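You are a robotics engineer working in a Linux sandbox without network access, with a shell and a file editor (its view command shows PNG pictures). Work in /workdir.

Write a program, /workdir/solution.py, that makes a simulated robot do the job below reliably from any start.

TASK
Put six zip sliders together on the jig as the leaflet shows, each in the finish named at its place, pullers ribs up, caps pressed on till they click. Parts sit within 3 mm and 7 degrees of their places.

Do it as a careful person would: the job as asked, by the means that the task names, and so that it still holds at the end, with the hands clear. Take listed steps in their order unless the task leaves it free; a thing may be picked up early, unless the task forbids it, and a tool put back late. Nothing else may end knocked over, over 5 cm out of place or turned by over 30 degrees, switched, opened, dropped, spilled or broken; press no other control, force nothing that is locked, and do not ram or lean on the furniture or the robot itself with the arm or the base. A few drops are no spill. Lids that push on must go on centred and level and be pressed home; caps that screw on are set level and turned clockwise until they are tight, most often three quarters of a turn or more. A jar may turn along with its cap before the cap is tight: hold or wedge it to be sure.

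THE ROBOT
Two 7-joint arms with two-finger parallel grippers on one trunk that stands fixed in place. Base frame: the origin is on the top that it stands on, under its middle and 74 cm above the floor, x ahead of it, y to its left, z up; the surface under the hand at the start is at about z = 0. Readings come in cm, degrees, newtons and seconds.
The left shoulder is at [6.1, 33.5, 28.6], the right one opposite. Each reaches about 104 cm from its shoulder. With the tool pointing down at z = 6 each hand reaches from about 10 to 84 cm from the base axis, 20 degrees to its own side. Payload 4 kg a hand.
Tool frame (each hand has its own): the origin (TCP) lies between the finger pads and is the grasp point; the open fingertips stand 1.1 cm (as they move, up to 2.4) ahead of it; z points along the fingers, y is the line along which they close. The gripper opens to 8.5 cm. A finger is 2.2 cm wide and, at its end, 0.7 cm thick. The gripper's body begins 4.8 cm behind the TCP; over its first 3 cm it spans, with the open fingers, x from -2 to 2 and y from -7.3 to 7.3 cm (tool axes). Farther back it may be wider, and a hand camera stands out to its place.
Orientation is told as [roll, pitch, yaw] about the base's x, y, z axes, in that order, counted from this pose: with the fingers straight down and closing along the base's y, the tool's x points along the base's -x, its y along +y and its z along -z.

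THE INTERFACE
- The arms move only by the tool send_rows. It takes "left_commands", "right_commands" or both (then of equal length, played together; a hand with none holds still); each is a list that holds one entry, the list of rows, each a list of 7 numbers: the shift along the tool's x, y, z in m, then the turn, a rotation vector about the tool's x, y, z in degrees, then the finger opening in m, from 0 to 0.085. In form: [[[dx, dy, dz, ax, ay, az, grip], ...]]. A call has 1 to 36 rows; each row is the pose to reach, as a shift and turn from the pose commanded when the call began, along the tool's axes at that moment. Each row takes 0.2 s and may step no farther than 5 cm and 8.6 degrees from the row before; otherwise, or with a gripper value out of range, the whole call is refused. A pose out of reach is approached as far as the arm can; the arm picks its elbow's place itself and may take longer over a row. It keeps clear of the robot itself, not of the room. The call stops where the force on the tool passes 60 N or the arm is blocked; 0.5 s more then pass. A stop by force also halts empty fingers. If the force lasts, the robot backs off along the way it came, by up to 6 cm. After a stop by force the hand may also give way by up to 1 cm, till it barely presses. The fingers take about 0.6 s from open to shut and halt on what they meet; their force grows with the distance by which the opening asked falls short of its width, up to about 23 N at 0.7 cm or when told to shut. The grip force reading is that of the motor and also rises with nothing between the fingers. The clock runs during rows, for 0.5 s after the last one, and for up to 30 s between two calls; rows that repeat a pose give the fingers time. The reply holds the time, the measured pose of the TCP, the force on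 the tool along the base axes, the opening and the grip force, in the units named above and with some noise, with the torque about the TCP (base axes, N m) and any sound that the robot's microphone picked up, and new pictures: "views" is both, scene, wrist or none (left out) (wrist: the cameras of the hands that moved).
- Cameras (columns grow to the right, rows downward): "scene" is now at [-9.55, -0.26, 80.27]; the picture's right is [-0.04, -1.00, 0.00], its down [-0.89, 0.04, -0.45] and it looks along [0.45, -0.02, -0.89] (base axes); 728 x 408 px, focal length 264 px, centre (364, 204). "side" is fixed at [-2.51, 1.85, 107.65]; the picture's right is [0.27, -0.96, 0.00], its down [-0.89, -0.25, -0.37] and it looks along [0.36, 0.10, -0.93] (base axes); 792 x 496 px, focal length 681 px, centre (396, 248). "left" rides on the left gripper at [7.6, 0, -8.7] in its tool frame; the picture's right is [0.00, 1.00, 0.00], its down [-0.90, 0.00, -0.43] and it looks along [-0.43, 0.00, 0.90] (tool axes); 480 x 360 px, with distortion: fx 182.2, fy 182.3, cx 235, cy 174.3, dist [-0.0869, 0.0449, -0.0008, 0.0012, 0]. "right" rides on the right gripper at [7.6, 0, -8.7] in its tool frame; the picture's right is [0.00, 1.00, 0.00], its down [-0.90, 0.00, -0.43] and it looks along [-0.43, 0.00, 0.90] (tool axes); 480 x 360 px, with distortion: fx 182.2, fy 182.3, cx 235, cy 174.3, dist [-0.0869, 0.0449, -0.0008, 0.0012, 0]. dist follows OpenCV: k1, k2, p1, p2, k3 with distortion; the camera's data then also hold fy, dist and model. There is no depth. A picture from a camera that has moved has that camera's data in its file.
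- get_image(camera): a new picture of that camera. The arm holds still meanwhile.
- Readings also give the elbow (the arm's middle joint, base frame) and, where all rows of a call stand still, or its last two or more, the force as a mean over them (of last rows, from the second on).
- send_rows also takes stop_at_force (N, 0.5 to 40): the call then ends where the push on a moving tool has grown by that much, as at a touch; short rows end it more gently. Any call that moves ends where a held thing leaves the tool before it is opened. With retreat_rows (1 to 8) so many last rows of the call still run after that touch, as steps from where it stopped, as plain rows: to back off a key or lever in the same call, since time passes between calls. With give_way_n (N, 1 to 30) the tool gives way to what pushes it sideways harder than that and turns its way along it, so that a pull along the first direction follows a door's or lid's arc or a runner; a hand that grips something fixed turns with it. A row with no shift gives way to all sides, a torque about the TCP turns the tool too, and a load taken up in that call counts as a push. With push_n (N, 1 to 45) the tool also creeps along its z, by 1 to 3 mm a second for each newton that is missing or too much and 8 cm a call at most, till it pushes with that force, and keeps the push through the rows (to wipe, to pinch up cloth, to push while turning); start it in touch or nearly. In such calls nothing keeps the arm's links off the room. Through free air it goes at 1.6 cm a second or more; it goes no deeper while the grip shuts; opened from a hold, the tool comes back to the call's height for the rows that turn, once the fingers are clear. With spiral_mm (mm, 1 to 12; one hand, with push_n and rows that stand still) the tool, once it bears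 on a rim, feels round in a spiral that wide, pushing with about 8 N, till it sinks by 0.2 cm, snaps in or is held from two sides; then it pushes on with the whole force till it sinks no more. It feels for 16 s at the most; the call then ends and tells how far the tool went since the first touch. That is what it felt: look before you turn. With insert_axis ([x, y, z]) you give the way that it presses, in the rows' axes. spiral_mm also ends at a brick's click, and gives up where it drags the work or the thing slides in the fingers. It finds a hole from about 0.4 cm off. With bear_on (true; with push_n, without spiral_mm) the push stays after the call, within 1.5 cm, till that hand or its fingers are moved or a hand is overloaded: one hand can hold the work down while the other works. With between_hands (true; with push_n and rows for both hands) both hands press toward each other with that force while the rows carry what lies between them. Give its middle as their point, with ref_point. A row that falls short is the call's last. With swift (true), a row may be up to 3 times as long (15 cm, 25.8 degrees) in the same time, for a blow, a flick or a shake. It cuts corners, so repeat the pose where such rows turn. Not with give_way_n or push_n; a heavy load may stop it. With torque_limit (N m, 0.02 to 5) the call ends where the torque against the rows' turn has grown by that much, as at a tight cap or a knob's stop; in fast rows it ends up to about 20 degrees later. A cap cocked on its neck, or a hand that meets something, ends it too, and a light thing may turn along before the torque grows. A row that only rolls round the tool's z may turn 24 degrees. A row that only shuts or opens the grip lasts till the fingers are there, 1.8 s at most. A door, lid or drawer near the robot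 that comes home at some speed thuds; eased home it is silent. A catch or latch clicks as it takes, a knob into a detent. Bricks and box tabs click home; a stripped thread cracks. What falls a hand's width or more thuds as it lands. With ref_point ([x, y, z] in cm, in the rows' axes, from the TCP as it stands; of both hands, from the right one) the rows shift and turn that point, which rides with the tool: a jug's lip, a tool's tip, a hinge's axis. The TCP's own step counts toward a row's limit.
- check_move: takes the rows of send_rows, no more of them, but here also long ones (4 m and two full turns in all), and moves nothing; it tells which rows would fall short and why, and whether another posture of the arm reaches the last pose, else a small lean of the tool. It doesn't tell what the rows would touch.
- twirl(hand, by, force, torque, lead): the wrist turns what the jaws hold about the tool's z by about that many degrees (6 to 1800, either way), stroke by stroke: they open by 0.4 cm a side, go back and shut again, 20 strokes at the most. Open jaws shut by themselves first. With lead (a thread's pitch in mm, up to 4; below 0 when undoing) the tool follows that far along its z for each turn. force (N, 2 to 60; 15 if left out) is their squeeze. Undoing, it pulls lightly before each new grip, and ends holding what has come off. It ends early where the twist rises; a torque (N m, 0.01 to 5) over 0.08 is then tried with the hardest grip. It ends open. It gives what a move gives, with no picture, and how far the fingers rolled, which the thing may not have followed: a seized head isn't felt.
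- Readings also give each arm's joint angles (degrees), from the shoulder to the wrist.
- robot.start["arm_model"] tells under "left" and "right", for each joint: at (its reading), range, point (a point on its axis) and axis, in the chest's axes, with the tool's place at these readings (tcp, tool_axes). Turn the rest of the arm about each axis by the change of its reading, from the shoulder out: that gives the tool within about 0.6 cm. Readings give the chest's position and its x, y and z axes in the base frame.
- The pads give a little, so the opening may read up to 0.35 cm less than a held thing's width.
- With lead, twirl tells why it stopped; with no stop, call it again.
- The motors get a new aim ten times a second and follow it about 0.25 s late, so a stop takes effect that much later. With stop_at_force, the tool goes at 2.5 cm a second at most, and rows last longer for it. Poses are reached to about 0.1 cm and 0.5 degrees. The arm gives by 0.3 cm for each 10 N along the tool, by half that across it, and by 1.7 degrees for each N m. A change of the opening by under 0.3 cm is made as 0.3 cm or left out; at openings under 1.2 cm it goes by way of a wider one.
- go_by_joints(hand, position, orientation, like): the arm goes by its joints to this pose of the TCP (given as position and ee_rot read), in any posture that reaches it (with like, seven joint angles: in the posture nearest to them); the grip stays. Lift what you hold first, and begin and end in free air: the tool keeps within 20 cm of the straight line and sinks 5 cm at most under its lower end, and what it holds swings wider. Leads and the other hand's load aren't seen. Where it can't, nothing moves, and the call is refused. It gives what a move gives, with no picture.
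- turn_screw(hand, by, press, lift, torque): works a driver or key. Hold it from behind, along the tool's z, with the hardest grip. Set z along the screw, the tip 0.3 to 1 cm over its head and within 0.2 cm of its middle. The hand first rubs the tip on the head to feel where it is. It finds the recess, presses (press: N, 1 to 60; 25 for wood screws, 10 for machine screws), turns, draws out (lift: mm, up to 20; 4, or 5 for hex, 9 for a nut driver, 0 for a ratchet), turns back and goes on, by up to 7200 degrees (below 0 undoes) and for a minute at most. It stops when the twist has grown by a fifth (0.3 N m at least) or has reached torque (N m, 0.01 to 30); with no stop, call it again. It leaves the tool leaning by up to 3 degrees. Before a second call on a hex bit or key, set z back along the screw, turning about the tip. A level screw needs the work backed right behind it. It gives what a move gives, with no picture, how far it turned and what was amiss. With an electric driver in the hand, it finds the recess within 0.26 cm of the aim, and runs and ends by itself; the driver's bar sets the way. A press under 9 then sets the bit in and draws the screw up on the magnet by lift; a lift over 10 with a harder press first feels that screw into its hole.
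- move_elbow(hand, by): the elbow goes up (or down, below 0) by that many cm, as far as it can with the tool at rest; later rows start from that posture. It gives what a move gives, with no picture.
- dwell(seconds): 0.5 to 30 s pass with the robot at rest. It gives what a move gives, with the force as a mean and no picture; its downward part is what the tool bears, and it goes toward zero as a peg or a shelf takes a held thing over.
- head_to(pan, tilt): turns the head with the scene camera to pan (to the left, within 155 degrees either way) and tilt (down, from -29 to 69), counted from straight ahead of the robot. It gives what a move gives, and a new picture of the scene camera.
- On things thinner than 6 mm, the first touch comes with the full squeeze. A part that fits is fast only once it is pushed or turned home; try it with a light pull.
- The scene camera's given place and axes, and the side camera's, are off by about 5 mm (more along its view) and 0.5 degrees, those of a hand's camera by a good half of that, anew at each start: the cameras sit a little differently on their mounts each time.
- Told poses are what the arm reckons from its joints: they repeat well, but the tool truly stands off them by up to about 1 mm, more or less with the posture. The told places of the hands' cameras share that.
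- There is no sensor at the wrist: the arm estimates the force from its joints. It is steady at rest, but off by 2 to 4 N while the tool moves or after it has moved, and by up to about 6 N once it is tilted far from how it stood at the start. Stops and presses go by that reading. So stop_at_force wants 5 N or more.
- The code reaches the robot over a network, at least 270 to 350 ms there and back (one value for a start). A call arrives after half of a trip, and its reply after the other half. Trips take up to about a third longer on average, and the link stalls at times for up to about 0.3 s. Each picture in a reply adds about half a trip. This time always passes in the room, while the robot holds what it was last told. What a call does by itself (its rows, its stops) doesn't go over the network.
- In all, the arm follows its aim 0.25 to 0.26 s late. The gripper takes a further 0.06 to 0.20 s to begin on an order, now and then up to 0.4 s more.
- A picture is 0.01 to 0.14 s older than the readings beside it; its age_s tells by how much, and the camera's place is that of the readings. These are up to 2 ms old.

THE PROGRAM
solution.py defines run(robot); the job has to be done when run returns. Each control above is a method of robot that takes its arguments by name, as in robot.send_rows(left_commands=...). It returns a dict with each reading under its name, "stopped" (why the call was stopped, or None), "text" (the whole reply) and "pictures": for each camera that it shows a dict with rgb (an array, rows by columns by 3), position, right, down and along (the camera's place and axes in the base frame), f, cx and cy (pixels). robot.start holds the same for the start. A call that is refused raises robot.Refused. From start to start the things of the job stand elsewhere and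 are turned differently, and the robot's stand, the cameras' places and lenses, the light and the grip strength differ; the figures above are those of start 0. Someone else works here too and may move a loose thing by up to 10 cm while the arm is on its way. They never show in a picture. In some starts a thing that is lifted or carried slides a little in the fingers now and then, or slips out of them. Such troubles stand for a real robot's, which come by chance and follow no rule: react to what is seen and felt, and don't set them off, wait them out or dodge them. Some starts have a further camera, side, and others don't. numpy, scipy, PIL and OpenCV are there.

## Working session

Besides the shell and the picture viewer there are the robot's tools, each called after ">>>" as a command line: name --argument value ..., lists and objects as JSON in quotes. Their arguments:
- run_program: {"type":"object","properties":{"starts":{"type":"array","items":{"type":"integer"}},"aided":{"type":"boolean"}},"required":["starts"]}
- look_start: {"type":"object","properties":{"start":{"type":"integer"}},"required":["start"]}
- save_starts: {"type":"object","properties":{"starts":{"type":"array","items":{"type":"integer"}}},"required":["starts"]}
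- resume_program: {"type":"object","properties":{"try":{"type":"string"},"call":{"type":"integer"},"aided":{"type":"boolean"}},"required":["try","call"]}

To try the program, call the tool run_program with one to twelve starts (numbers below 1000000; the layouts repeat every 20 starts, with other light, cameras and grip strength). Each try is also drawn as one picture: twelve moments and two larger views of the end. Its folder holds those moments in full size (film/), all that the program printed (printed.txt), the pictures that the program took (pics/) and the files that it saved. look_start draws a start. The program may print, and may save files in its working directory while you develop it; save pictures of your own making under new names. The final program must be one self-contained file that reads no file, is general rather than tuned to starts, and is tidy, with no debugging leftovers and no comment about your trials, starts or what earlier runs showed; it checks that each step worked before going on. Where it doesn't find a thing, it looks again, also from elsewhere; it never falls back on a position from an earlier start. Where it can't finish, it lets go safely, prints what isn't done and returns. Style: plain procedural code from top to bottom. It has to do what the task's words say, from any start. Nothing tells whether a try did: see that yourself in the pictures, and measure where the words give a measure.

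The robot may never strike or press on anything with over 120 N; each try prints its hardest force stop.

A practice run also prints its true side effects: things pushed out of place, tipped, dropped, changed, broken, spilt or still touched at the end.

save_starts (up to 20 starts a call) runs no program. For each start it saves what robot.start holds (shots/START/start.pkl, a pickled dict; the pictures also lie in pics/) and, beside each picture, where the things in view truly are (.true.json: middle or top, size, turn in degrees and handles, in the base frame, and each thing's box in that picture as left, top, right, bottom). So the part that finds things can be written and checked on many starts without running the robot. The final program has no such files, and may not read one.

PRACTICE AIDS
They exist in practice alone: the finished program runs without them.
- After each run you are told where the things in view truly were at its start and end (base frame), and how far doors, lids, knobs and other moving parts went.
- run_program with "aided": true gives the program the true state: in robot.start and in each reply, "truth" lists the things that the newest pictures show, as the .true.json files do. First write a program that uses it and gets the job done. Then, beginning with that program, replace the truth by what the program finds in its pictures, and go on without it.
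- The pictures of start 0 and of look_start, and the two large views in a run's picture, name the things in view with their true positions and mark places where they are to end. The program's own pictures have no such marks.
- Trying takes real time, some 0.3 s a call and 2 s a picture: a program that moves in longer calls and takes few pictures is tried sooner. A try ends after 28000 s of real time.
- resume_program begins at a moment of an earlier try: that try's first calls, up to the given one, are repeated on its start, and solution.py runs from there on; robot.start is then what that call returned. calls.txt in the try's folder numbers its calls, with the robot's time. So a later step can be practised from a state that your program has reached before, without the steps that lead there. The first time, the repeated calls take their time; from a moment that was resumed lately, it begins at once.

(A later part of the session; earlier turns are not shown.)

```bash
cd /workdir; ls; wc -l src/*.py; cat build.py; cat src/a_head.py src/b_see.py
```

```text
__pycache__
build.py
cal_body.py
cal_jig.py
cal_post.py
cal_pul.py
dev.py
dev2.py
devlog.py
dv.py
e0.py
e1.py
e10.py
e11.py
e12.py
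e2.py
e3.py
e4.py
e5.py
e6.py
e7.py
e8.py
e9.py
ed.py
geo.py
ident.pkl
jigfit.pkl
jigs.pkl
lib0.py
lv.py
m1.py
m2.py
mkres.py
mont.py
mounts.pkl
pics
runs
shots
solution.py
src
src_v1
start0
t1.py
t10.py
t11.py
t12.py
t13.py
t14.py
t15.py
t16.py
t17.py
t18.py
t2.py
t3.py
t4.py
t5.py
t6.py
t7.py
t8.py
t9.py
truth.py
v
x1.py
  174 src/a_head.py
  140 src/b_see.py
   70 src/c_find.py
  290 src/d_parts.py
  206 src/e_move.py
   84 src/f_stock.py
  168 src/g_plan.py
  308 src/h_work.py
   81 src/z_run.py
 1521 total
import glob,sys
s=''.join(open(f).read() for f in sorted(glob.glob('/workdir/src/*.py')))
if 'final' in sys.argv: s=''.join(l for l in s.splitlines(True) if not l.rstrip().endswith('#dev'))
else:
    s+=open('/workdir/devlog.py').read()
    for f in sys.argv[1:]: s+=open(f).read()
open('/workdir/solution.py','w').write(s); compile(s,'solution.py','exec'); print(len(s.splitlines()),'lines')
"""Puts six zip sliders together on the jig, in the order that the leaflet shows.

Lengths are in cm and angles in degrees. A pose is a 4 x 4 matrix in the base frame.
The jig's frame lies on its plate, at the holders' stops, with x along the holders.
The board's frame is where the jig's was at first; the plate can slide on the board.
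A part's frame lies on its underside, with x the way it points on the jig.
"""
import math
from contextlib import suppress
from itertools import permutations, product
from types import SimpleNamespace

import cv2
import numpy as np
from scipy import ndimage
from scipy.spatial.transform import Rotation

HANDS = ("left", "right")
DOWN = np.diag([-1.0, 1.0, -1.0])
CAMERA_AT = np.array([7.6, 0.0, -8.7])
CAMERA_AXES = np.array([[0.0, 1.0, 0.0], [-0.9031, 0.0, -0.4294], [-0.4294, 0.0, 0.9031]]).T

BOARD_TOP, RAIL_TOP, PLATE_TOP = 0.9, 1.8, 1.9
BOARD = (-11.75, 17.2, -32.95, 32.95)
PLATE = (-8.95, 4.35, -17.05, 17.05)
RAILS = [(x - 0.28, x + 0.28, -14.9, 14.9) for x in (10.45, 13.85)]
HOLDER_YS = 5.6 * (2.5 - np.arange(6))
KINDS = ("body", "puller", "cap")
SEAT = {"body": (-1.75, 0.0, 0.0), "puller": (0.875, 0.0, 1.1), "cap": (-1.99, 0.0, 1.1)}
LANE_X, RACK_X = -5.6, 11.9
CELL = 0.05
TIME_ALLOWED = 2500


# ---------------------------------------------------------------- geometry

def frame(position=(0, 0, 0), axes=np.eye(3)):
    pose = np.eye(4)
    pose[:3, :3], pose[:3, 3] = axes, position
    return pose


def turn(x=0.0, y=0.0, z=0.0):
    return Rotation.from_rotvec([x, y, z], degrees=True).as_matrix()


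def apply(pose, points):
    return np.asarray(points, float) @ pose[:3, :3].T + pose[:3, 3]


def undo(pose, points):
    return (np.asarray(points, float) - pose[:3, 3]) @ pose[:3, :3]


def apply_all(poses, points):
    return poses[:, None, :3, 3] + points @ poses[:, :3, :3].transpose(0, 2, 1)


def shifted(pose, x=0.0, y=0.0, z=0.0):
    return frame((x, y, z)) @ pose


def unit(vectors):
    return vectors / np.maximum(np.linalg.norm(vectors, axis=-1, keepdims=True), 1e-9)


def wrap(angle):
    return (angle + 180.0) % 360.0 - 180.0


def heading(vector):
    return np.degrees(np.arctan2(vector[1], vector[0]))


def angle_between(a, b):
    return np.degrees(np.arccos(np.clip(np.dot(unit(np.asarray(a)), unit(np.asarray(b))), -1, 1)))


def apart(a, b):
    """Distance between two points, seen from above."""
    return np.hypot(a[0] - b[0], a[1] - b[1])


def box_corners(xs, ys, zs):
    return np.array(list(product(xs, ys, zs)), float)


# ---------------------------------------------------------------- shapes

def rect(x0, x1, y0, y1):
    return np.array([(x0, y0), (x1, y0), (x1, y1), (x0, y1)], float)


def mirrored(half):
    half = np.array(half, float)
    return np.vstack([half * (1, -1), half[::-1]])


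def along_line(a, b, spacing):
    count = max(1, round(np.linalg.norm(b - a) / spacing))
    return a + (np.arange(count)[:, None] + 0.5) / count * (b - a)


def inside(shape, points):
    cells = ((points - shape.low) / CELL).astype(int)
    return shape.filled.take(np.ravel_multi_index(tuple(np.moveaxis(cells, -1, 0)), shape.filled.shape, mode="clip"))


def solid(slabs, spacing=0.2):
    """A shape made of slabs (bottom, top, outline, holes...): its voxels and points along its edges."""
    blocks = [np.array([(x, y, z) for x, y in outline for z in (z0, z1)]) for z0, z1, outline, *_ in slabs]
    corners = np.vstack(blocks)
    low, high = corners.min(0), corners.max(0)
    shape = SimpleNamespace(low=low - 4 * CELL, middle=(low + high) / 2, size=high - low, blocks=blocks)
    shape.filled = np.zeros(np.ceil(shape.size / CELL + 8).astype(int), bool)
    edges = []
    for z0, z1, *rings in slabs:
        layer = np.zeros(4 * np.array(shape.filled.shape[:2]), np.uint8)
        cv2.fillPoly(layer, [np.round((ring - shape.low[:2])[:, ::-1] / CELL * 4).astype(np.int32) for ring in rings], 1)
        first, last = np.round((np.array([z0, z1]) - shape.low[2]) / CELL).astype(int)
        shape.filled[layer[2::4, 2::4] > 0, first:last] = True
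        for ring in rings:
            for before, a, b in zip(np.roll(ring, 1, 0), ring, np.roll(ring, -1, 0)):
                edges += [(np.append(a, z), np.append(b, z)) for z in (z0, z1)]
                if angle_between(a - before, b - a) > 60:
                    edges.append((np.append(a, z0), np.append(a, z1)))
    points, tangents = [], []
    for a, b in edges:
        line, tangent = along_line(a, b, spacing), unit(b - a)
        across = np.array([1.0, 0, 0]) if tangent[2] else np.cross(tangent, (0, 0, 1))
        around = [0.06 * (i * across + j * np.cross(tangent, across)) for i, j in product((-1, 1), repeat=2)]
        real = inside(shape, line[:, None] + around).sum(1) % 2 == 1
        points += list(line[real])
        tangents += [(b - a) / len(line)] * real.sum()
    shape.points, shape.tangents = np.array(points), np.array(tangents)
    return shape


def holder_slabs(y):
    return [(0.33, 0.77, rect(-2.25, 0.0, y - 0.6, y + 0.6)), (0.0, 0.77, rect(0.0, 2.2, y - 0.74, y + 0.74)),
            (0.0, 1.1, rect(2.2, 3.6, y - 1.2, y + 1.2)),
            (1.1, 1.55, rect(2.2, 3.6, y - 1.2, y - 1.0)), (1.1, 1.55, rect(2.2, 3.6, y + 1.0, y + 1.2))]


BODY_OUTLINE = mirrored([(-1.7, 0.68), (-1.3, 1.04), (-0.9, 1.17), (-0.5, 1.12), (-0.1, 1.0), (0.3, 0.87), (1.7, 0.86)])
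PULLER_OUTLINE = mirrored([(-3.0, 0.85), (2.4, 0.85), (2.75, 0.77), (3.0, 0.46)])
PULLER_WINDOW = rect(-2.73, -1.6, -0.595, 0.595)
CAP_OUTLINE = rect(-1.03, 1.03, -0.44, 0.44)
SHAPES = {
    "body": solid([(0.0, 0.27, BODY_OUTLINE), (0.84, 1.1, BODY_OUTLINE), (0.27, 0.84, rect(-1.62, -0.7, -0.31, 0.31)),
                   (0.27, 0.84, rect(0.31, 1.7, 0.72, 0.86)), (0.27, 0.84, rect(0.31, 1.7, -0.86, -0.72)),
                   (1.1, 1.6, rect(-1.08, -0.56, -0.245, 0.245)), (1.1, 1.6, rect(0.085, 0.605, -0.245, 0.245))]),
    "puller": solid([(0.0, 0.28, PULLER_OUTLINE, PULLER_WINDOW, rect(2.33, 2.56, -0.34, 0.34))]),
    "cap": solid([(0.65, 0.83, CAP_OUTLINE), (0.41, 0.65, CAP_OUTLINE, rect(-0.86, 0.86, -0.27, 0.27))]
                 + [(0.0, 0.41, rect(*xs, *ys)) for xs in ((-1.03, -0.31), (0.31, 1.03)) for ys in ((-0.44, -0.27), (0.27, 0.44))]
                 + [(0.0, 0.41, rect(*xs, -0.3, 0.3)) for xs in ((-1.03, -0.86), (0.86, 1.03))], 0.15),
}
HOLDERS = solid([slab for y in (-5.6, 0, 5.6) for slab in holder_slabs(y)], 0.25)
JIG = solid([(-1.0, 0.0, rect(*PLATE))] + [slab for y in HOLDER_YS for slab in holder_slabs(y)], 0.35)


def tip_depth(opening):
    """How far the fingertips stand ahead of the TCP."""
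    return np.sqrt(5.7 ** 2 - (opening / 2 - 0.63) ** 2) - 3.285


def open_pads():
    """The edges of the wide open finger pads that the hand's own camera sees."""
    paths = [[(-1.09, 4.26, -1.4), (-1.09, 4.26, 1.08), (0.85, 4.26, 1.08), (0.85, 5.07, 1.08), (0.85, 5.07, 0.4)],
             [(0.85, 4.56, 1.08), (0.85, 4.56, -2.41), (0.85, 5.07, -2.41)]]
    paths = [np.array(path) * (1, side, 1) for path in paths for side in (1, -1)]
    lines = [along_line(a, b, 0.15) for path in paths for a, b in zip(path, path[1:])]
    return SimpleNamespace(points=np.vstack(lines), tangents=np.vstack([np.gradient(line, axis=0) for line in lines]),
                           middle=np.zeros(3), low=np.zeros(3), filled=np.zeros((1, 1, 1), bool))


# ---------------------------------------------------------------- pictures

def project(view, points):
    local = undo(view.pose, points)
    return local[..., :2] / np.maximum(local[..., 2:], 0.5) * view.focal + view.centre


def paint(view, mask, points, value):
    """Fills the outline that these points have in the picture."""
    hull = cv2.convexHull(np.round(8 * project(view, points)).astype(np.int32))
    cv2.fillConvexPoly(mask, hull, value, shift=3)


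def sample(image, pixels):
    pixels = pixels.astype(np.float32)
    values = cv2.remap(image, pixels.reshape(-1, pixels.shape[-2], 2), None, cv2.INTER_LINEAR)
    return values.reshape(pixels.shape[:-1] + image.shape[2:])


def gradients(image):
    return [cv2.Scharr(image, -1, dx, 1 - dx) / 32 for dx in (1, 0)]


def make_view(picture, tool, mount, opening):
    """A hand camera's picture without distortion, with its gradients and the part that the hand leaves free."""
    view = SimpleNamespace(pose=tool @ mount, focal=picture["f"], centre=np.array([picture["cx"], picture["cy"]]))
    lens = np.array([[picture["f"], 0, picture["cx"]], [0, picture["fy"], picture["cy"]], [0, 0, 1]])
    straight = lens.copy()
    straight[1, 1] = picture["f"]
    size = picture["rgb"].shape[1::-1]
    source = cv2.initUndistortRectifyMap(lens, np.array(picture["dist"]), None, straight, size, cv2.CV_32FC2)[0]
    view.rgb = cv2.remap(picture["rgb"], source, None, cv2.INTER_CUBIC, borderMode=cv2.BORDER_REPLICATE)
    mix = np.array([[0.33, 0.34, 0.33], [0.7, -0.7, 0.0], [0.45, 0.45, -0.9]], np.float32)
    view.image = cv2.GaussianBlur(view.rgb.astype(np.float32) @ mix.T, (0, 0), 0.7)
    view.du, view.dv = gradients(view.image)
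    view.grain = 2.0 + 3.0 * np.median(np.linalg.norm(view.du, axis=2))
    view.free = ((source > 3) & (source < np.array(size) - 4)).all(2).astype(np.float32)
    tip, half = tip_depth(opening), opening / 2
    blocks = [box_corners((-3.9, 3.9), (-7.5, 7.5), (-9.5, -7.0)), box_corners((-2.1, 2.1), (-7.5, 7.5), (-7.0, -4.6))]
    for side in (-1, 1):
        blocks += [box_corners((-1.2, 1.2), (side * (half - 0.1), side * (half + 0.9)), (tip - 3.9, tip + 0.1)),
                   box_corners((-1.0, 1.0), (side * (half + 0.7), side * (half + 1.7)), (tip - 3.9, tip - 0.6)),
                   np.vstack([box_corners((-1.6, 1.6), (side * half, side * (half + 3.4)), [tip - 3.2]),
                              box_corners((-2.1, 2.1), (side * 0.4, side * 7.6), [-5.5])])]
    for block in blocks:
        paint(view, view.free, apply(tool, block), 0)
    return view


# ---------------------------------------------------------------- fitting shapes to pictures

def in_sight(shape, pose, view, hides, anywhere=False):
    """The edge points of a shape that a view shows, with what each one counts for."""
    points, eye = apply(pose, shape.points), view.pose[:3, 3]
    pixels = project(view, points)
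    free = np.flatnonzero((sample(view.free, pixels) > 0.9) | anywhere)
    toward = unit(eye - points[free])[:, None] * np.geomspace(0.12, 4.0, 22)[:, None]
    local = toward @ pose[:3, :3]
    clear = ~inside(shape, shape.points[free, None] + local).any(1)
    clear[clear] = ~hides(points[free[clear], None] + toward[clear])
    seen = free[clear]
    outline = ~inside(shape, shape.points[seen, None] - local[clear, 1:]).any(1)
    strokes = project(view, points[seen] + shape.tangents[seen] @ pose[:3, :3].T) - pixels[seen]
    lengths, ways = np.linalg.norm(strokes, axis=1), unit(strokes)
    normals = ways[:, ::-1] * (1, -1)
    along, across, parallel = (a.astype(np.float32) @ b.T.astype(np.float32) for a, b in ((ways, pixels[seen]), (normals, pixels[seen]), (ways, ways)))
    along = 1 - np.abs(along - along.diagonal()[:, None]) / np.maximum(lengths, 0.1).astype(np.float32)
    across = 1 - np.square((across - across.diagonal()[:, None]) / 2.1)
    crowd = (np.maximum(along, 0) * np.maximum(across, 0) * np.square(np.square(parallel))).sum(1)
    return SimpleNamespace(seen=seen, weights=lengths / np.maximum(crowd, 1), outline=outline, normals=normals)


def nearest_edges(view, pixels, normals, reach):
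    """For each point, the offset along its normal of the picture's best edge, and how good that edge is (0 to 1)."""
    offsets = np.arange(-2.4 * reach - 0.6, 2.4 * reach + 0.9, 0.6)
    spots = pixels[:, None] + offsets[:, None] * normals[:, None]
    du, dv = sample(view.du, spots), sample(view.dv, spots)
    nu, nv = normals[:, 0, None, None], normals[:, 1, None, None]
    across, along = np.linalg.norm(du * nu + dv * nv, axis=2), np.linalg.norm(du * nv - dv * nu, axis=2)
    left, mid, right = across[:, :-2], across[:, 1:-1], across[:, 2:]
    where = offsets[1:-1] + 0.3 * np.clip((right - left) / np.maximum(2 * mid - left - right, 1e-6), -1, 1)
    strength = np.maximum(mid - 0.8 * along[:, 1:-1], 0) * (mid >= left) * (mid >= right)
    merit = strength / (strength + view.grain) * np.exp(-0.5 * (where / reach) ** 2)
    best = np.arange(len(merit)), merit.argmax(1)
    return where[best], merit[best]


def motion(arms):
    """How points move with a shift (cm) and a turn (degrees) about the place that their arms start from."""
    spins = np.radians(np.cross(np.eye(3), arms[:, None])).transpose(0, 2, 1)
    return np.concatenate([np.broadcast_to(np.eye(3), spins.shape), spins], axis=2)


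def fit(shape, pose, views, slack, hides, reaches=(3.0, 2.0, 1.4, 1.0, 0.8), floor=None):
    """Moves a shape till its edges lie on those of the pictures.

    slack: how far it may go along and about the base's axes. floor: heights that it has to rest on.
    Gives its pose, a score to compare with other fits, and for each view the share of its outline that was found.
    """
    stiffness, moved = np.diag(1 / np.square(slack)), np.zeros(6)
    for reach in reaches:
        sights = [(view, in_sight(shape, pose, view, hides)) for view in views]
        for _ in range(2):
            middle = apply(pose, shape.middle)
            matrix, pull = stiffness.copy(), -stiffness @ moved
            for view, sight in sights:
                if len(sight.seen):
                    points = apply(pose, shape.points[sight.seen])
                    pixels = project(view, points)
                    offsets, merit = nearest_edges(view, pixels, sight.normals, reach)
                    slope = np.column_stack([sight.normals, -((pixels - view.centre) * sight.normals).sum(1) / view.focal])
                    slope = slope @ view.pose[:3, :3].T * view.focal / undo(view.pose, points)[:, 2:]
                    rows = np.einsum("ni,nij->nj", slope, motion(points - middle))
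                    weighted = rows.T * sight.weights * merit ** 2 * 0.5 / reach
                    matrix, pull = matrix + weighted @ rows, pull + weighted @ offsets
            if floor:
                points = apply(pose, shape.points)
                gaps = points[:, 2] - floor(points)
                row = motion(points[[gaps.argmin()]] - middle)[0, 2]
                matrix, pull = matrix + 60 * np.outer(row, row), pull - 60 * row * np.clip(gaps.min(), -0.3, 0.3)
            step = np.linalg.solve(matrix, pull)
            pose = frame(middle + step[:3], turn(*step[3:])) @ frame(-middle) @ pose
            moved += step
    score, shares = 0.0, []
    for view in views:
        sight = in_sight(shape, pose, view, hides)
        if not sight.outline.any():
            shares.append(0.0)
            continue
        merit = nearest_edges(view, project(view, apply(pose, shape.points[sight.seen])), sight.normals, 0.9)[1]
        scale = np.linalg.norm(apply(pose, shape.middle) - view.pose[:3, 3]) / view.focal
        score += scale * sight.weights @ (merit - np.where(sight.outline, 0.3, 0.2))
        shares.append(np.average(merit[sight.outline], weights=sight.weights[sight.outline] + 1e-6))
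    return SimpleNamespace(pose=pose, score=score, shares=shares)


def nothing(rays):
    return np.zeros(len(rays), bool)
```

```bash
cd /workdir; cat src/c_find.py src/d_parts.py
```

```text
# ---------------------------------------------------------------- the camera, the jig and its labels

def find_mount(pictures):
    """Where a camera truly sits on its hand, from the open pads in its pictures."""
    views = [make_view(picture, np.eye(4), frame(CAMERA_AT, CAMERA_AXES), 8.5) for picture in pictures]
    for view in views:
        view.free[:] = 1
    pads = open_pads()
    fits = [fit(pads, frame(start), views, (0.5, 0.5, 0.5, 0.01, 0.01, 0.01), nothing, (3, 2, 1.2, 0.8))
            for start in product((-0.5, -0.17, 0.17, 0.5), (-0.4, 0, 0.4), (-0.4, 0, 0.4))]
    return frame(CAMERA_AT - max(fits, key=lambda found: found.score).pose[:3, 3], CAMERA_AXES)


def grid(xs, ys, z):
    return np.stack(np.broadcast_arrays(xs[:, None], ys, z), axis=-1)


def overhead(views, images, masks, points):
    """The weighted mean of what the views show at these points, and the weight behind it."""
    total, weight = 0.0, 0.0
    for view, image, mask in zip(views, images, masks):
        pixels = project(view, points)
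        sight = view.pose[:3, 3] - points
        share = (sample(mask, pixels) > 0.9) * (sight[..., 2] / np.linalg.norm(sight, axis=-1)) ** 3
        total, weight = total + share * sample(image, pixels), weight + share
    return (total / np.maximum(weight, 1e-6)).astype(np.float32), weight


def fit_jig(pose, views):
    return fit(JIG, pose, views, (1, 1, 0.001, 0.001, 0.001, 2), nothing)


def find_jig(views):
    """The jig's pose, from its blue plate and its holders; None if it isn't seen."""
    points = grid(np.arange(8, 64, 0.2), np.arange(-55, 55, 0.2), PLATE_TOP)
    blues = [np.log((view.rgb[..., 2] + np.float32(8)) / (view.rgb[..., 0] + np.float32(8))) for view in views]
    blue = overhead(views, blues, [view.free for view in views], points)[0]
    plate = cv2.morphologyEx((blue > np.percentile(blue, (50, 97)).mean()).astype(np.uint8), cv2.MORPH_OPEN, np.ones((5, 5)))
    outlines = cv2.findContours(plate, cv2.RETR_EXTERNAL, cv2.CHAIN_APPROX_SIMPLE)[0]
    if not outlines:
        return None
    corners = cv2.boxPoints(cv2.minAreaRect(max(outlines, key=cv2.contourArea)))[:, ::-1] * 0.2 + points[0, 0, :2]
    short = min(corners[1] - corners[0], corners[2] - corners[1], key=np.linalg.norm)
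    pose = frame((*corners.mean(0), PLATE_TOP), turn(z=heading(short * np.sign(short[0])))) @ frame((-np.mean(PLATE[:2]), 0, 0))
    views = [view for view in views if apart(view.pose[:3, 3], pose[:3, 3]) < 32]
    found = max((fit_jig(shifted(pose, x, y), views) for x in (-0.5, 0, 0.5) for y in (-1, 0, 1)), key=lambda found: found.score)
    return found.pose if max(found.shares, default=0) > 0.45 else None


def standard(patch):
    """Lettering cut to its bounds, at one size, with mean 0 and length 1."""
    rows, columns = np.flatnonzero(patch.mean(1) > 0.3 * patch.mean(1).max()), np.flatnonzero(patch.max(0) > 0.45 * patch.max())
    patch = cv2.resize(patch[rows[0]:rows[-1] + 1, columns[0]:columns[-1] + 1], (72, 16), interpolation=cv2.INTER_AREA)
    patch = cv2.GaussianBlur(patch, (0, 0), 1.0)
    return unit((patch - cv2.GaussianBlur(patch, (0, 0), 4.0)).ravel())


def read_label(jig, views, y):
    """The finish named in front of the holder at y."""
    points = apply(jig, grid(np.arange(-7.2, -8.8, -0.04), y + np.arange(2.7, -2.7, -0.04), 0.0))
    patch = overhead(views, [view.image[..., 0].copy() for view in views], [view.free for view in views], points)[0]
    seen = standard(np.maximum(patch - np.median(patch), 0))
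    likeness = {}
    for word in ("gold", "silver", "black"):
        canvas = cv2.putText(np.zeros((90, 330), np.uint8), word.upper(), (10, 70), cv2.FONT_HERSHEY_SIMPLEX, 2.4, 255, 9)
        likeness[word] = seen @ standard(canvas.astype(np.float32))
    print(y, {k: round(float(v), 2) for k, v in likeness.items()})  #dev
    return max(likeness, key=likeness.get)


# ---------------------------------------------------------------- finding the loose parts

PAD = 100
SEARCH_RADIUS = {"body": 2.1, "puller": 3.2, "cap": 1.6}
SURE_SCORE = {"body": 3.6, "puller": 5.2, "cap": 1.65}
STEADY_LIES = {"body": [turn(x=by) @ turn(z=nose) for by, nose in ((0, 0), (90, -6.8), (-90, 6.8), (151, 0), (180, 0), (209, 0))],
               "puller": [np.eye(3)], "cap": [turn(x=by) for by in (0, 90, -90, 180)]}
COMPASS = np.array([turn(z=way)[:2, 0] for way in range(0, 360, 45)])
LEANS = [turn(*(by * way)) for by in (17, 33) for way in COMPASS]
LEANING_LIES = {"body": LEANS, "cap": LEANS + [turn(x=by) for by in (-120, -60, 60, 120)],
                "puller": [turn(y=by) for by in (-20, -10, 10, 20)] + [turn(x=by) for by in (-30, 30)]}


def cells_of(job, points):
    """The cells of the height maps, a millimetre each, under these points."""
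    cells = ((undo(job.board, points)[..., :2] + (30, 70)) * 10).astype(int)
    return np.clip(cells[..., 0], 0, 699), np.clip(cells[..., 1], 0, 1399)


def middle_of(part):
    return apply(part.pose, SHAPES[part.kind].middle)


def heap(job, ground, blocks):
    """A height map with these blocks added."""
    height = ground.copy()
    for block in sorted(blocks, key=lambda block: block[:, 2].max()):
        cv2.fillConvexPoly(height, cv2.convexHull(np.column_stack(cells_of(job, block)[::-1]).astype(np.int32)), block[:, 2].max())
    return np.maximum(height, ground)


def height_map(job, parts):
    """The ground with the holders and these parts on it."""
    return heap(job, job.ground, [apply(job.jig, block) for block in JIG.blocks[1:]]
                + [apply(part.pose, block) for part in parts for block in SHAPES[part.kind].blocks])


def note_supports(job):
    """Notes the ground (the table, the board, the rack and the plate) and all that a loose part can rest on."""
    slabs = [(job.board, BOARD, BOARD_TOP), (job.jig, PLATE, PLATE_TOP)] + [(job.board, rail, RAIL_TOP) for rail in RAILS]
    job.ground = heap(job, np.zeros((700, 1400)), [apply(pose, box_corners(np.add(sides[:2], (0.05, -0.05)), np.add(sides[2:], (0.05, -0.05)), [top - PLATE_TOP]))
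                                                   for pose, sides, top in slabs])
    job.rest = cv2.erode(height_map(job, [part for part in job.parts if part.seated]), np.ones((3, 3)))


def note_jig(job, pose):
    """Notes that the jig has slid to a new pose, with all that is on its holders."""
    change, job.jig = pose @ np.linalg.inv(job.jig), pose
    print("JIG MOVED", np.round(undo(job.board, pose[:3, 3]), 2), round(heading(pose[:, 0]), 1))  #dev
    for place in job.places:
        place.holder, place.hand = change @ place.holder, None
        for part in place.parts.values():
            part.pose = change @ part.pose
    note_supports(job)


def cover(job, place, but=None):
    """A test of which lines of sight near a place run into the ground, the jig or another known part."""
    others = [(SHAPES[part.kind], part.pose) for part in job.parts if part is not but and apart(middle_of(part), place) < 6]

    def hides(rays):
        hidden = rays[..., 2] < job.ground[cells_of(job, rays)] - 0.2
        for shape, pose in others + [(JIG, job.jig)]:
            hidden[:, 2:] |= inside(shape, undo(pose, rays[:, 2:]))
        return hidden.any(1)
    return hides


def corner_strength(view, points, seen):
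    """How strong the picture's edges are in their weakest direction, around these points of a level grid."""
    colour = np.log(cv2.GaussianBlur(sample(view.rgb, project(view, points)), (0, 0), 0.6) + np.float32(20))
    du, dv = gradients(colour - 0.5 * colour.mean(2, keepdims=True))
    damping = seen[..., None] / np.sqrt(np.sqrt((du ** 2 + dv ** 2).sum(2, keepdims=True)) + 0.03)
    uu, vv, uv = (cv2.GaussianBlur((a * b * damping ** 2).sum(2), (0, 0), 3.0) for a, b in ((du, du), (dv, dv), (du, dv)))
    return (uu + vv) / 2 - np.hypot((uu - vv) / 2, uv)


def find_spots(job, views):
    """Places where a loose part may lie, each with its strength, the strongest first."""
    points = apply(job.board, grid(np.arange(-22, 28, 0.2), np.arange(-62, 62, 0.2), 1.3 - PLATE_TOP))
    on_jig = [box_corners((-2.5, 3.8), (y - 1.3, y + 1.3), (0, 1.6)) for y in HOLDER_YS] + [box_corners((PLATE[0], -7.4), PLATE[2:], [0])]
    on_jig += [box_corners((PLATE[1] - 0.3, PLATE[1]), (side * 16.7, side * PLATE[3]), (-1, 0)) for side in (-1, 1)]
    leaflet = [box_corners((18.6, 45), (-23, 23), (-PLATE_TOP, -PLATE_TOP + 0.1)),
               np.vstack([box_corners([18.6], (-22, 22), [-PLATE_TOP]), box_corners([32], (-22, 22), (-PLATE_TOP, 23))])]
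    known = [apply(job.jig, block) for block in on_jig] + [apply(job.board, block) for block in leaflet]
    total, weight = 0.0, 0.0
    for view in views:
        mask, sight = view.free.copy(), view.pose[:3, 3] - points
        for block in known:
            if (undo(view.pose, block)[:, 2] > 0.5).any():
                paint(view, mask, block, 0)
        seen = cv2.erode(sample(mask, project(view, points)), np.ones((5, 5))) > 0.9
        share = (sight[..., 2] / np.linalg.norm(sight, axis=-1)) ** 4
        total = total + share * corner_strength(view, points, seen)
        weight = weight + share * cv2.GaussianBlur(seen.astype(float), (0, 0), 3.0)
    strength = total / np.maximum(weight, 0.3)
    strength = cv2.GaussianBlur(strength - ndimage.percentile_filter(strength, 30, (71, 1)), (0, 0), 3.5)
    peaks = (strength == ndimage.maximum_filter(strength, 7)) & (strength > 0.003) & (points[..., 0] > 9)
    for shoulder in job.shoulder.values():
        peaks &= apart(np.moveaxis(points, -1, 0), shoulder) > 6.5
    return sorted(zip(strength[peaks], points[peaks]), key=lambda spot: -spot[0])


def edge_maps(view):
    """For twelve directions, how good an edge (0 to 1) lies at or beside each pixel."""
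    maps = []
    uu, vv, uv = ((a * b).sum(2) for a, b in ((view.du, view.du), (view.dv, view.dv), (view.du, view.dv)))
    for way in np.radians(np.arange(0, 180, 15)).tolist():
        across = np.maximum((uu + vv) / 2 + (uu - vv) / 2 * math.cos(2 * way) + uv * math.sin(2 * way), 0)
        strength = np.maximum(np.sqrt(across) - 1.2 * np.sqrt(np.maximum(uu + vv - across, 0)), 0)
        maps.append(cv2.GaussianBlur(strength / (strength + 1.5 * float(view.grain)), (0, 0), 0.8))
    return np.pad(np.where(view.free > 0, maps, 0.25) - 0.25, ((0, 0), (PAD, PAD), (PAD, PAD))).astype(np.float32)


def search(job, kind, place, views, lies, leaning=False):
    """Lays a part on the ground around a place, in each lie and at each yaw; gives the poses that suit best first."""
    shape = SHAPES[kind]
    steps = np.arange(-1, 1.001, 0.16 / SEARCH_RADIUS[kind]) * SEARCH_RADIUS[kind]
    spots = (grid(steps, steps, 0.0) + (place[0], place[1], 0)).reshape(-1, 3)
    rows, columns = cells_of(job, spots)
    for view in views:
        if not hasattr(view, "edges"):
            view.edges = edge_maps(view)
    found = []
    for lie, yaw in product(lies, np.arange(0, 180 if kind == "cap" else 360, 6 if kind == "puller" else 10)):
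        axes = turn(z=yaw) @ lie
        arms = (shape.points - shape.middle) @ axes.T
        under = arms[(shape.points[:, 2] < 0.01) | (arms[:, 2] < arms[:, 2].min() + 0.1)][::2]
        reach = np.round(10 * under @ job.board[:3, :3]).astype(int)
        ground = job.rest.take((rows * 1400 + columns)[:, None] + reach[:, 0] * 1400 + reach[:, 1], mode="clip")
        spots[:, 2] = (ground - under[:, 2]).max(1)
        touches = ground - under[:, 2] > spots[:, 2:] - 0.25
        steady = (touches.astype(np.float32) @ (under[:, :2] @ COMPASS.T > -0.3).astype(np.float32)).all(1)
        if leaning:
            steady &= np.where(touches, ground, 0).max(1) > np.where(touches, ground, 9).min(1) + 0.2
        if not steady.any():
            continue
        centres = spots[steady]
        centre, score = centres[np.argmin(np.linalg.norm(centres[:, :2] - place[:2], axis=1))], 0.0
        for view in views:
            sight = in_sight(shape, frame(centre - axes @ shape.middle, axes), view, nothing, anywhere=True)
            _, height, width = view.edges.shape
            origins = np.round(np.clip(project(view, centres), -20, (width - 2 * PAD + 20, height - 2 * PAD + 20)) + PAD)
            offsets = np.round(project(view, centre + arms[sight.seen]) - project(view, centre))
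            ways = np.round(heading(sight.normals.T) / 15) % 12
            index = (origins @ (1, width)).astype(int)[:, None] + (offsets @ (1, width) + ways * width * height).astype(int)
            score = score + view.edges.take(index, mode="clip") @ (sight.weights * np.where(sight.outline, 1.0, 0.6))
        found.append((score.max(), frame(centres[score.argmax()] - axes @ shape.middle, axes)))
    return [pose for _, pose in sorted(found, key=lambda pair: -pair[0])]


def near_a_step(job, kind, pose):
    shape = SHAPES[kind]
    return np.ptp(job.rest[cells_of(job, apply(pose, shape.middle + 1.3 * (shape.points - shape.middle)))]) > 0.2


def borne(job, kind, pose):
    """Whether the ground touches a part all round its middle."""
    points = apply(pose, SHAPES[kind].points)
    gaps = points[:, 2] - job.rest[cells_of(job, points)]
    arms = points[gaps < 0.22] - apply(pose, SHAPES[kind].middle)
    return (arms[:, :2] @ COMPASS.T > -0.35).any(0).all()


def hollow_shade(pose, views):
    """How much darker (0 to 1) the pictures are where a cap in this pose would show its hollow."""
    cap, shades = SHAPES["cap"], []
    hollow = box_corners(np.arange(-0.7, 0.71, 0.1), (-0.12, 0, 0.12), (0.15, 0.28))
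    skin = box_corners(np.arange(-0.8, 0.81, 0.1), (-0.2, 0, 0.2), (0.3, 0.5, 0.7))
    for view in views:
        toward = unit(undo(pose, view.pose[:3, 3]) - cap.middle) * np.arange(0.05, 1.3, 0.05)[:, None]
        bare = hollow[~inside(cap, hollow[:, None] + toward).any(1)]
        walled = skin[inside(cap, skin[:, None] + toward).sum(1) > 1]
        if len(bare) > 5 and len(walled) > 5:
            dark, light = (np.median(sample(view.image, project(view, apply(pose, points)))[:, 0]) + 5 for points in (bare, walled))
            shades.append(1 - dark / light)
    return np.clip(np.mean(shades), 0, 1) if shades else 0.0


def settle(job, kind, pose, views, but=None):
    """Fits a part that lies about so: in the nearest steady lie, or leaning where there is something to lean on."""
    shape = SHAPES[kind]
    middle = apply(pose, shape.middle)
    hides = cover(job, middle, but)
    fits = []
    if near_a_step(job, kind, pose):
        fits.append(fit(shape, pose, views, (0.5, 0.5, 0.3, 8, 8, 8), hides, floor=lambda points: job.rest[cells_of(job, points)]))
        fits[0].flat, pose = False, fits[0].pose
        fits[0].score -= (0.16 if borne(job, kind, pose) else 0.3) * abs(fits[0].score)
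        middle = apply(pose, shape.middle)
    lie = min(STEADY_LIES[kind], key=lambda lie: angle_between(lie[2], pose[2, :3]))
    if not fits or angle_between(lie[2], pose[2, :3]) < 14:
        axes = turn(z=heading((pose[:3, :3] @ lie.T)[:, 0])) @ lie
        pose = frame(middle - axes @ shape.middle, axes)
        points = apply(pose, shape.middle + 0.85 * (shape.points - shape.middle))
        pose[2, 3] += job.rest[cells_of(job, points)].max() - apply(pose, shape.points)[:, 2].min()
        fits.append(fit(shape, pose, views, (0.5, 0.5, 0.02, 0.001, 0.001, 8), hides))
        fits[-1].flat = lie is STEADY_LIES[kind][0]
    found = max(fits, key=lambda found: found.score)
    tilt = angle_between(found.pose[:3, 2], (0, 0, 1))
    if kind == "cap" and tilt > 55:
        found.score *= 0.92 + 0.7 * hollow_shade(found.pose, views)
    found.kind, found.score = kind, found.score / len(views) * (1.0 if tilt < 55 else 0.96 if tilt < 125 else 0.85)
    return found


def finish_of(found, views):
    """A part's finish, by how yellow and how bright it looks."""
    shape = SHAPES[found.kind]
    cells = shape.low + (np.argwhere(shape.filled[::3, ::3, ::3]) * 3 + 0.5) * CELL
    points = apply(found.pose, shape.middle + 0.75 * (cells - shape.middle))
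    looks = []
    for view in views:
        pixels = project(view, points)
        pixels = pixels[sample(view.free, pixels) > 0.9]
        if len(pixels) > 10:
            colours = np.log(sample(view.rgb, pixels) + 4.0)
            looks.append((np.median(colours[:, 0] - colours[:, 2]),
                          np.percentile(colours.mean(1), 30) - np.log(np.median(view.image[view.free > 0, 0]) + 4.0)))
    yellow, bright = np.mean(looks, axis=0) if looks else (0, 0)
    found.colour = yellow, bright  #dev
    return "gold" if yellow > 0.62 else "silver" if bright > -0.42 else "black"


def rated(found, views):
    """Notes a fit's finish, and how sure it is that a part is there: from 1 on there is little doubt."""
    found.finish = finish_of(found, views)
    found.trust = min(found.score / SURE_SCORE[found.kind] / (0.65 if found.finish == "black" else 1), (np.mean(found.shares) - 0.25) / 0.14)
    return found


def overlaps(job, found, but):
    shape = SHAPES[found.kind]
    core = apply(found.pose, shape.middle + 0.7 * (shape.points - shape.middle))
    for part in job.parts:
        if part is not but and apart(middle_of(part), core[0]) < 7:
            other = SHAPES[part.kind]
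            if (np.abs(undo(part.pose, core) - other.middle) < 0.42 * other.size).all(1).mean() > 0.25:
                return True
    return False


def seat_of(place, kind):
    """Where a part belongs: by the holder for a body, by the body for the others."""
    if kind == "body":
        return place.holder @ frame(SEAT[kind])
    body = place.parts["body"].pose
    x, y, _ = undo(place.holder, apply(body, np.subtract(SEAT["cap"], SEAT["body"])))
    if kind == "cap":
        return frame(apply(place.holder, (x, y, SEAT["cap"][2])), body[:3, :3])
    return place.holder @ frame((x, y, 0), turn(z=heading((4.9, -y)))) @ frame(np.subtract(SEAT[kind], (SEAT["cap"][0], 0, 0)))


def fit_at_seat(job, place, kind, views, but):
    """The best fit for a part at or near its seat."""
    seat = seat_of(place, kind)
    hides = cover(job, seat[:3, 3], but)
    if kind == "body":
        starts, slack = [(x, 0, 0) for x in (0, -0.4, -0.8, -1.3, -1.8, -2.3)], (0.3, 0.2, 0.001, 0.001, 0.001, 3)
    else:
        starts, slack = [(0, 0, 0), (0, 0, 0.5), (0.35, 0, 0.4), (-0.35, 0, 0.4), (0, 0.4, 0.3), (0, -0.4, 0.3)], (0.3, 0.3, 0.2, 2, 3, 5)
    found = max((fit(SHAPES[kind], seat @ frame(start), views, slack, hides) for start in starts), key=lambda found: found.score)
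    found.kind, found.score, found.flat = kind, found.score / len(views), angle_between(found.pose[:3, 2], (0, 0, 1)) < 8
    log_seat(job, place, found)  #dev
    return rated(found, views)


def identify(job, spot, views, kinds, but=None):
    """The part that best explains what the views show around a spot; None if none does."""
    def fits_for(kind, lies, count, leaning=False):
        poses = search(job, kind, spot, views, lies, leaning)[:count]
        return [rated(settle(job, kind, pose, views, but), views) for pose in poses]

    def best_of(fits):
        return max((found for found in fits if found.trust > 0.6 and not overlaps(job, found, but)), key=lambda found: found.score, default=None)

    if len(views) < 2:
        return None
    fits = [found for kind in kinds for found in fits_for(kind, STEADY_LIES[kind][:1], 4)]
    fits += [fit_at_seat(job, place, kind, views, but) for place in job.places for kind in kinds
             if len(place.parts) == KINDS.index(kind) and apart(seat_of(place, kind)[:3, 3], spot) < 2.5]
    best = best_of(fits)
    if best and best.flat and np.mean(best.shares) > 0.56:
        kinds = [best.kind] if best.kind == "cap" or (best.kind == "body" and near_a_step(job, "body", best.pose)) else []
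    for kind in kinds:
        fits += [found for lie in STEADY_LIES[kind][1:] for found in fits_for(kind, [lie], 2)]
        fits += fits_for(kind, LEANING_LIES[kind], 8, True)
    return best_of(fits)
```

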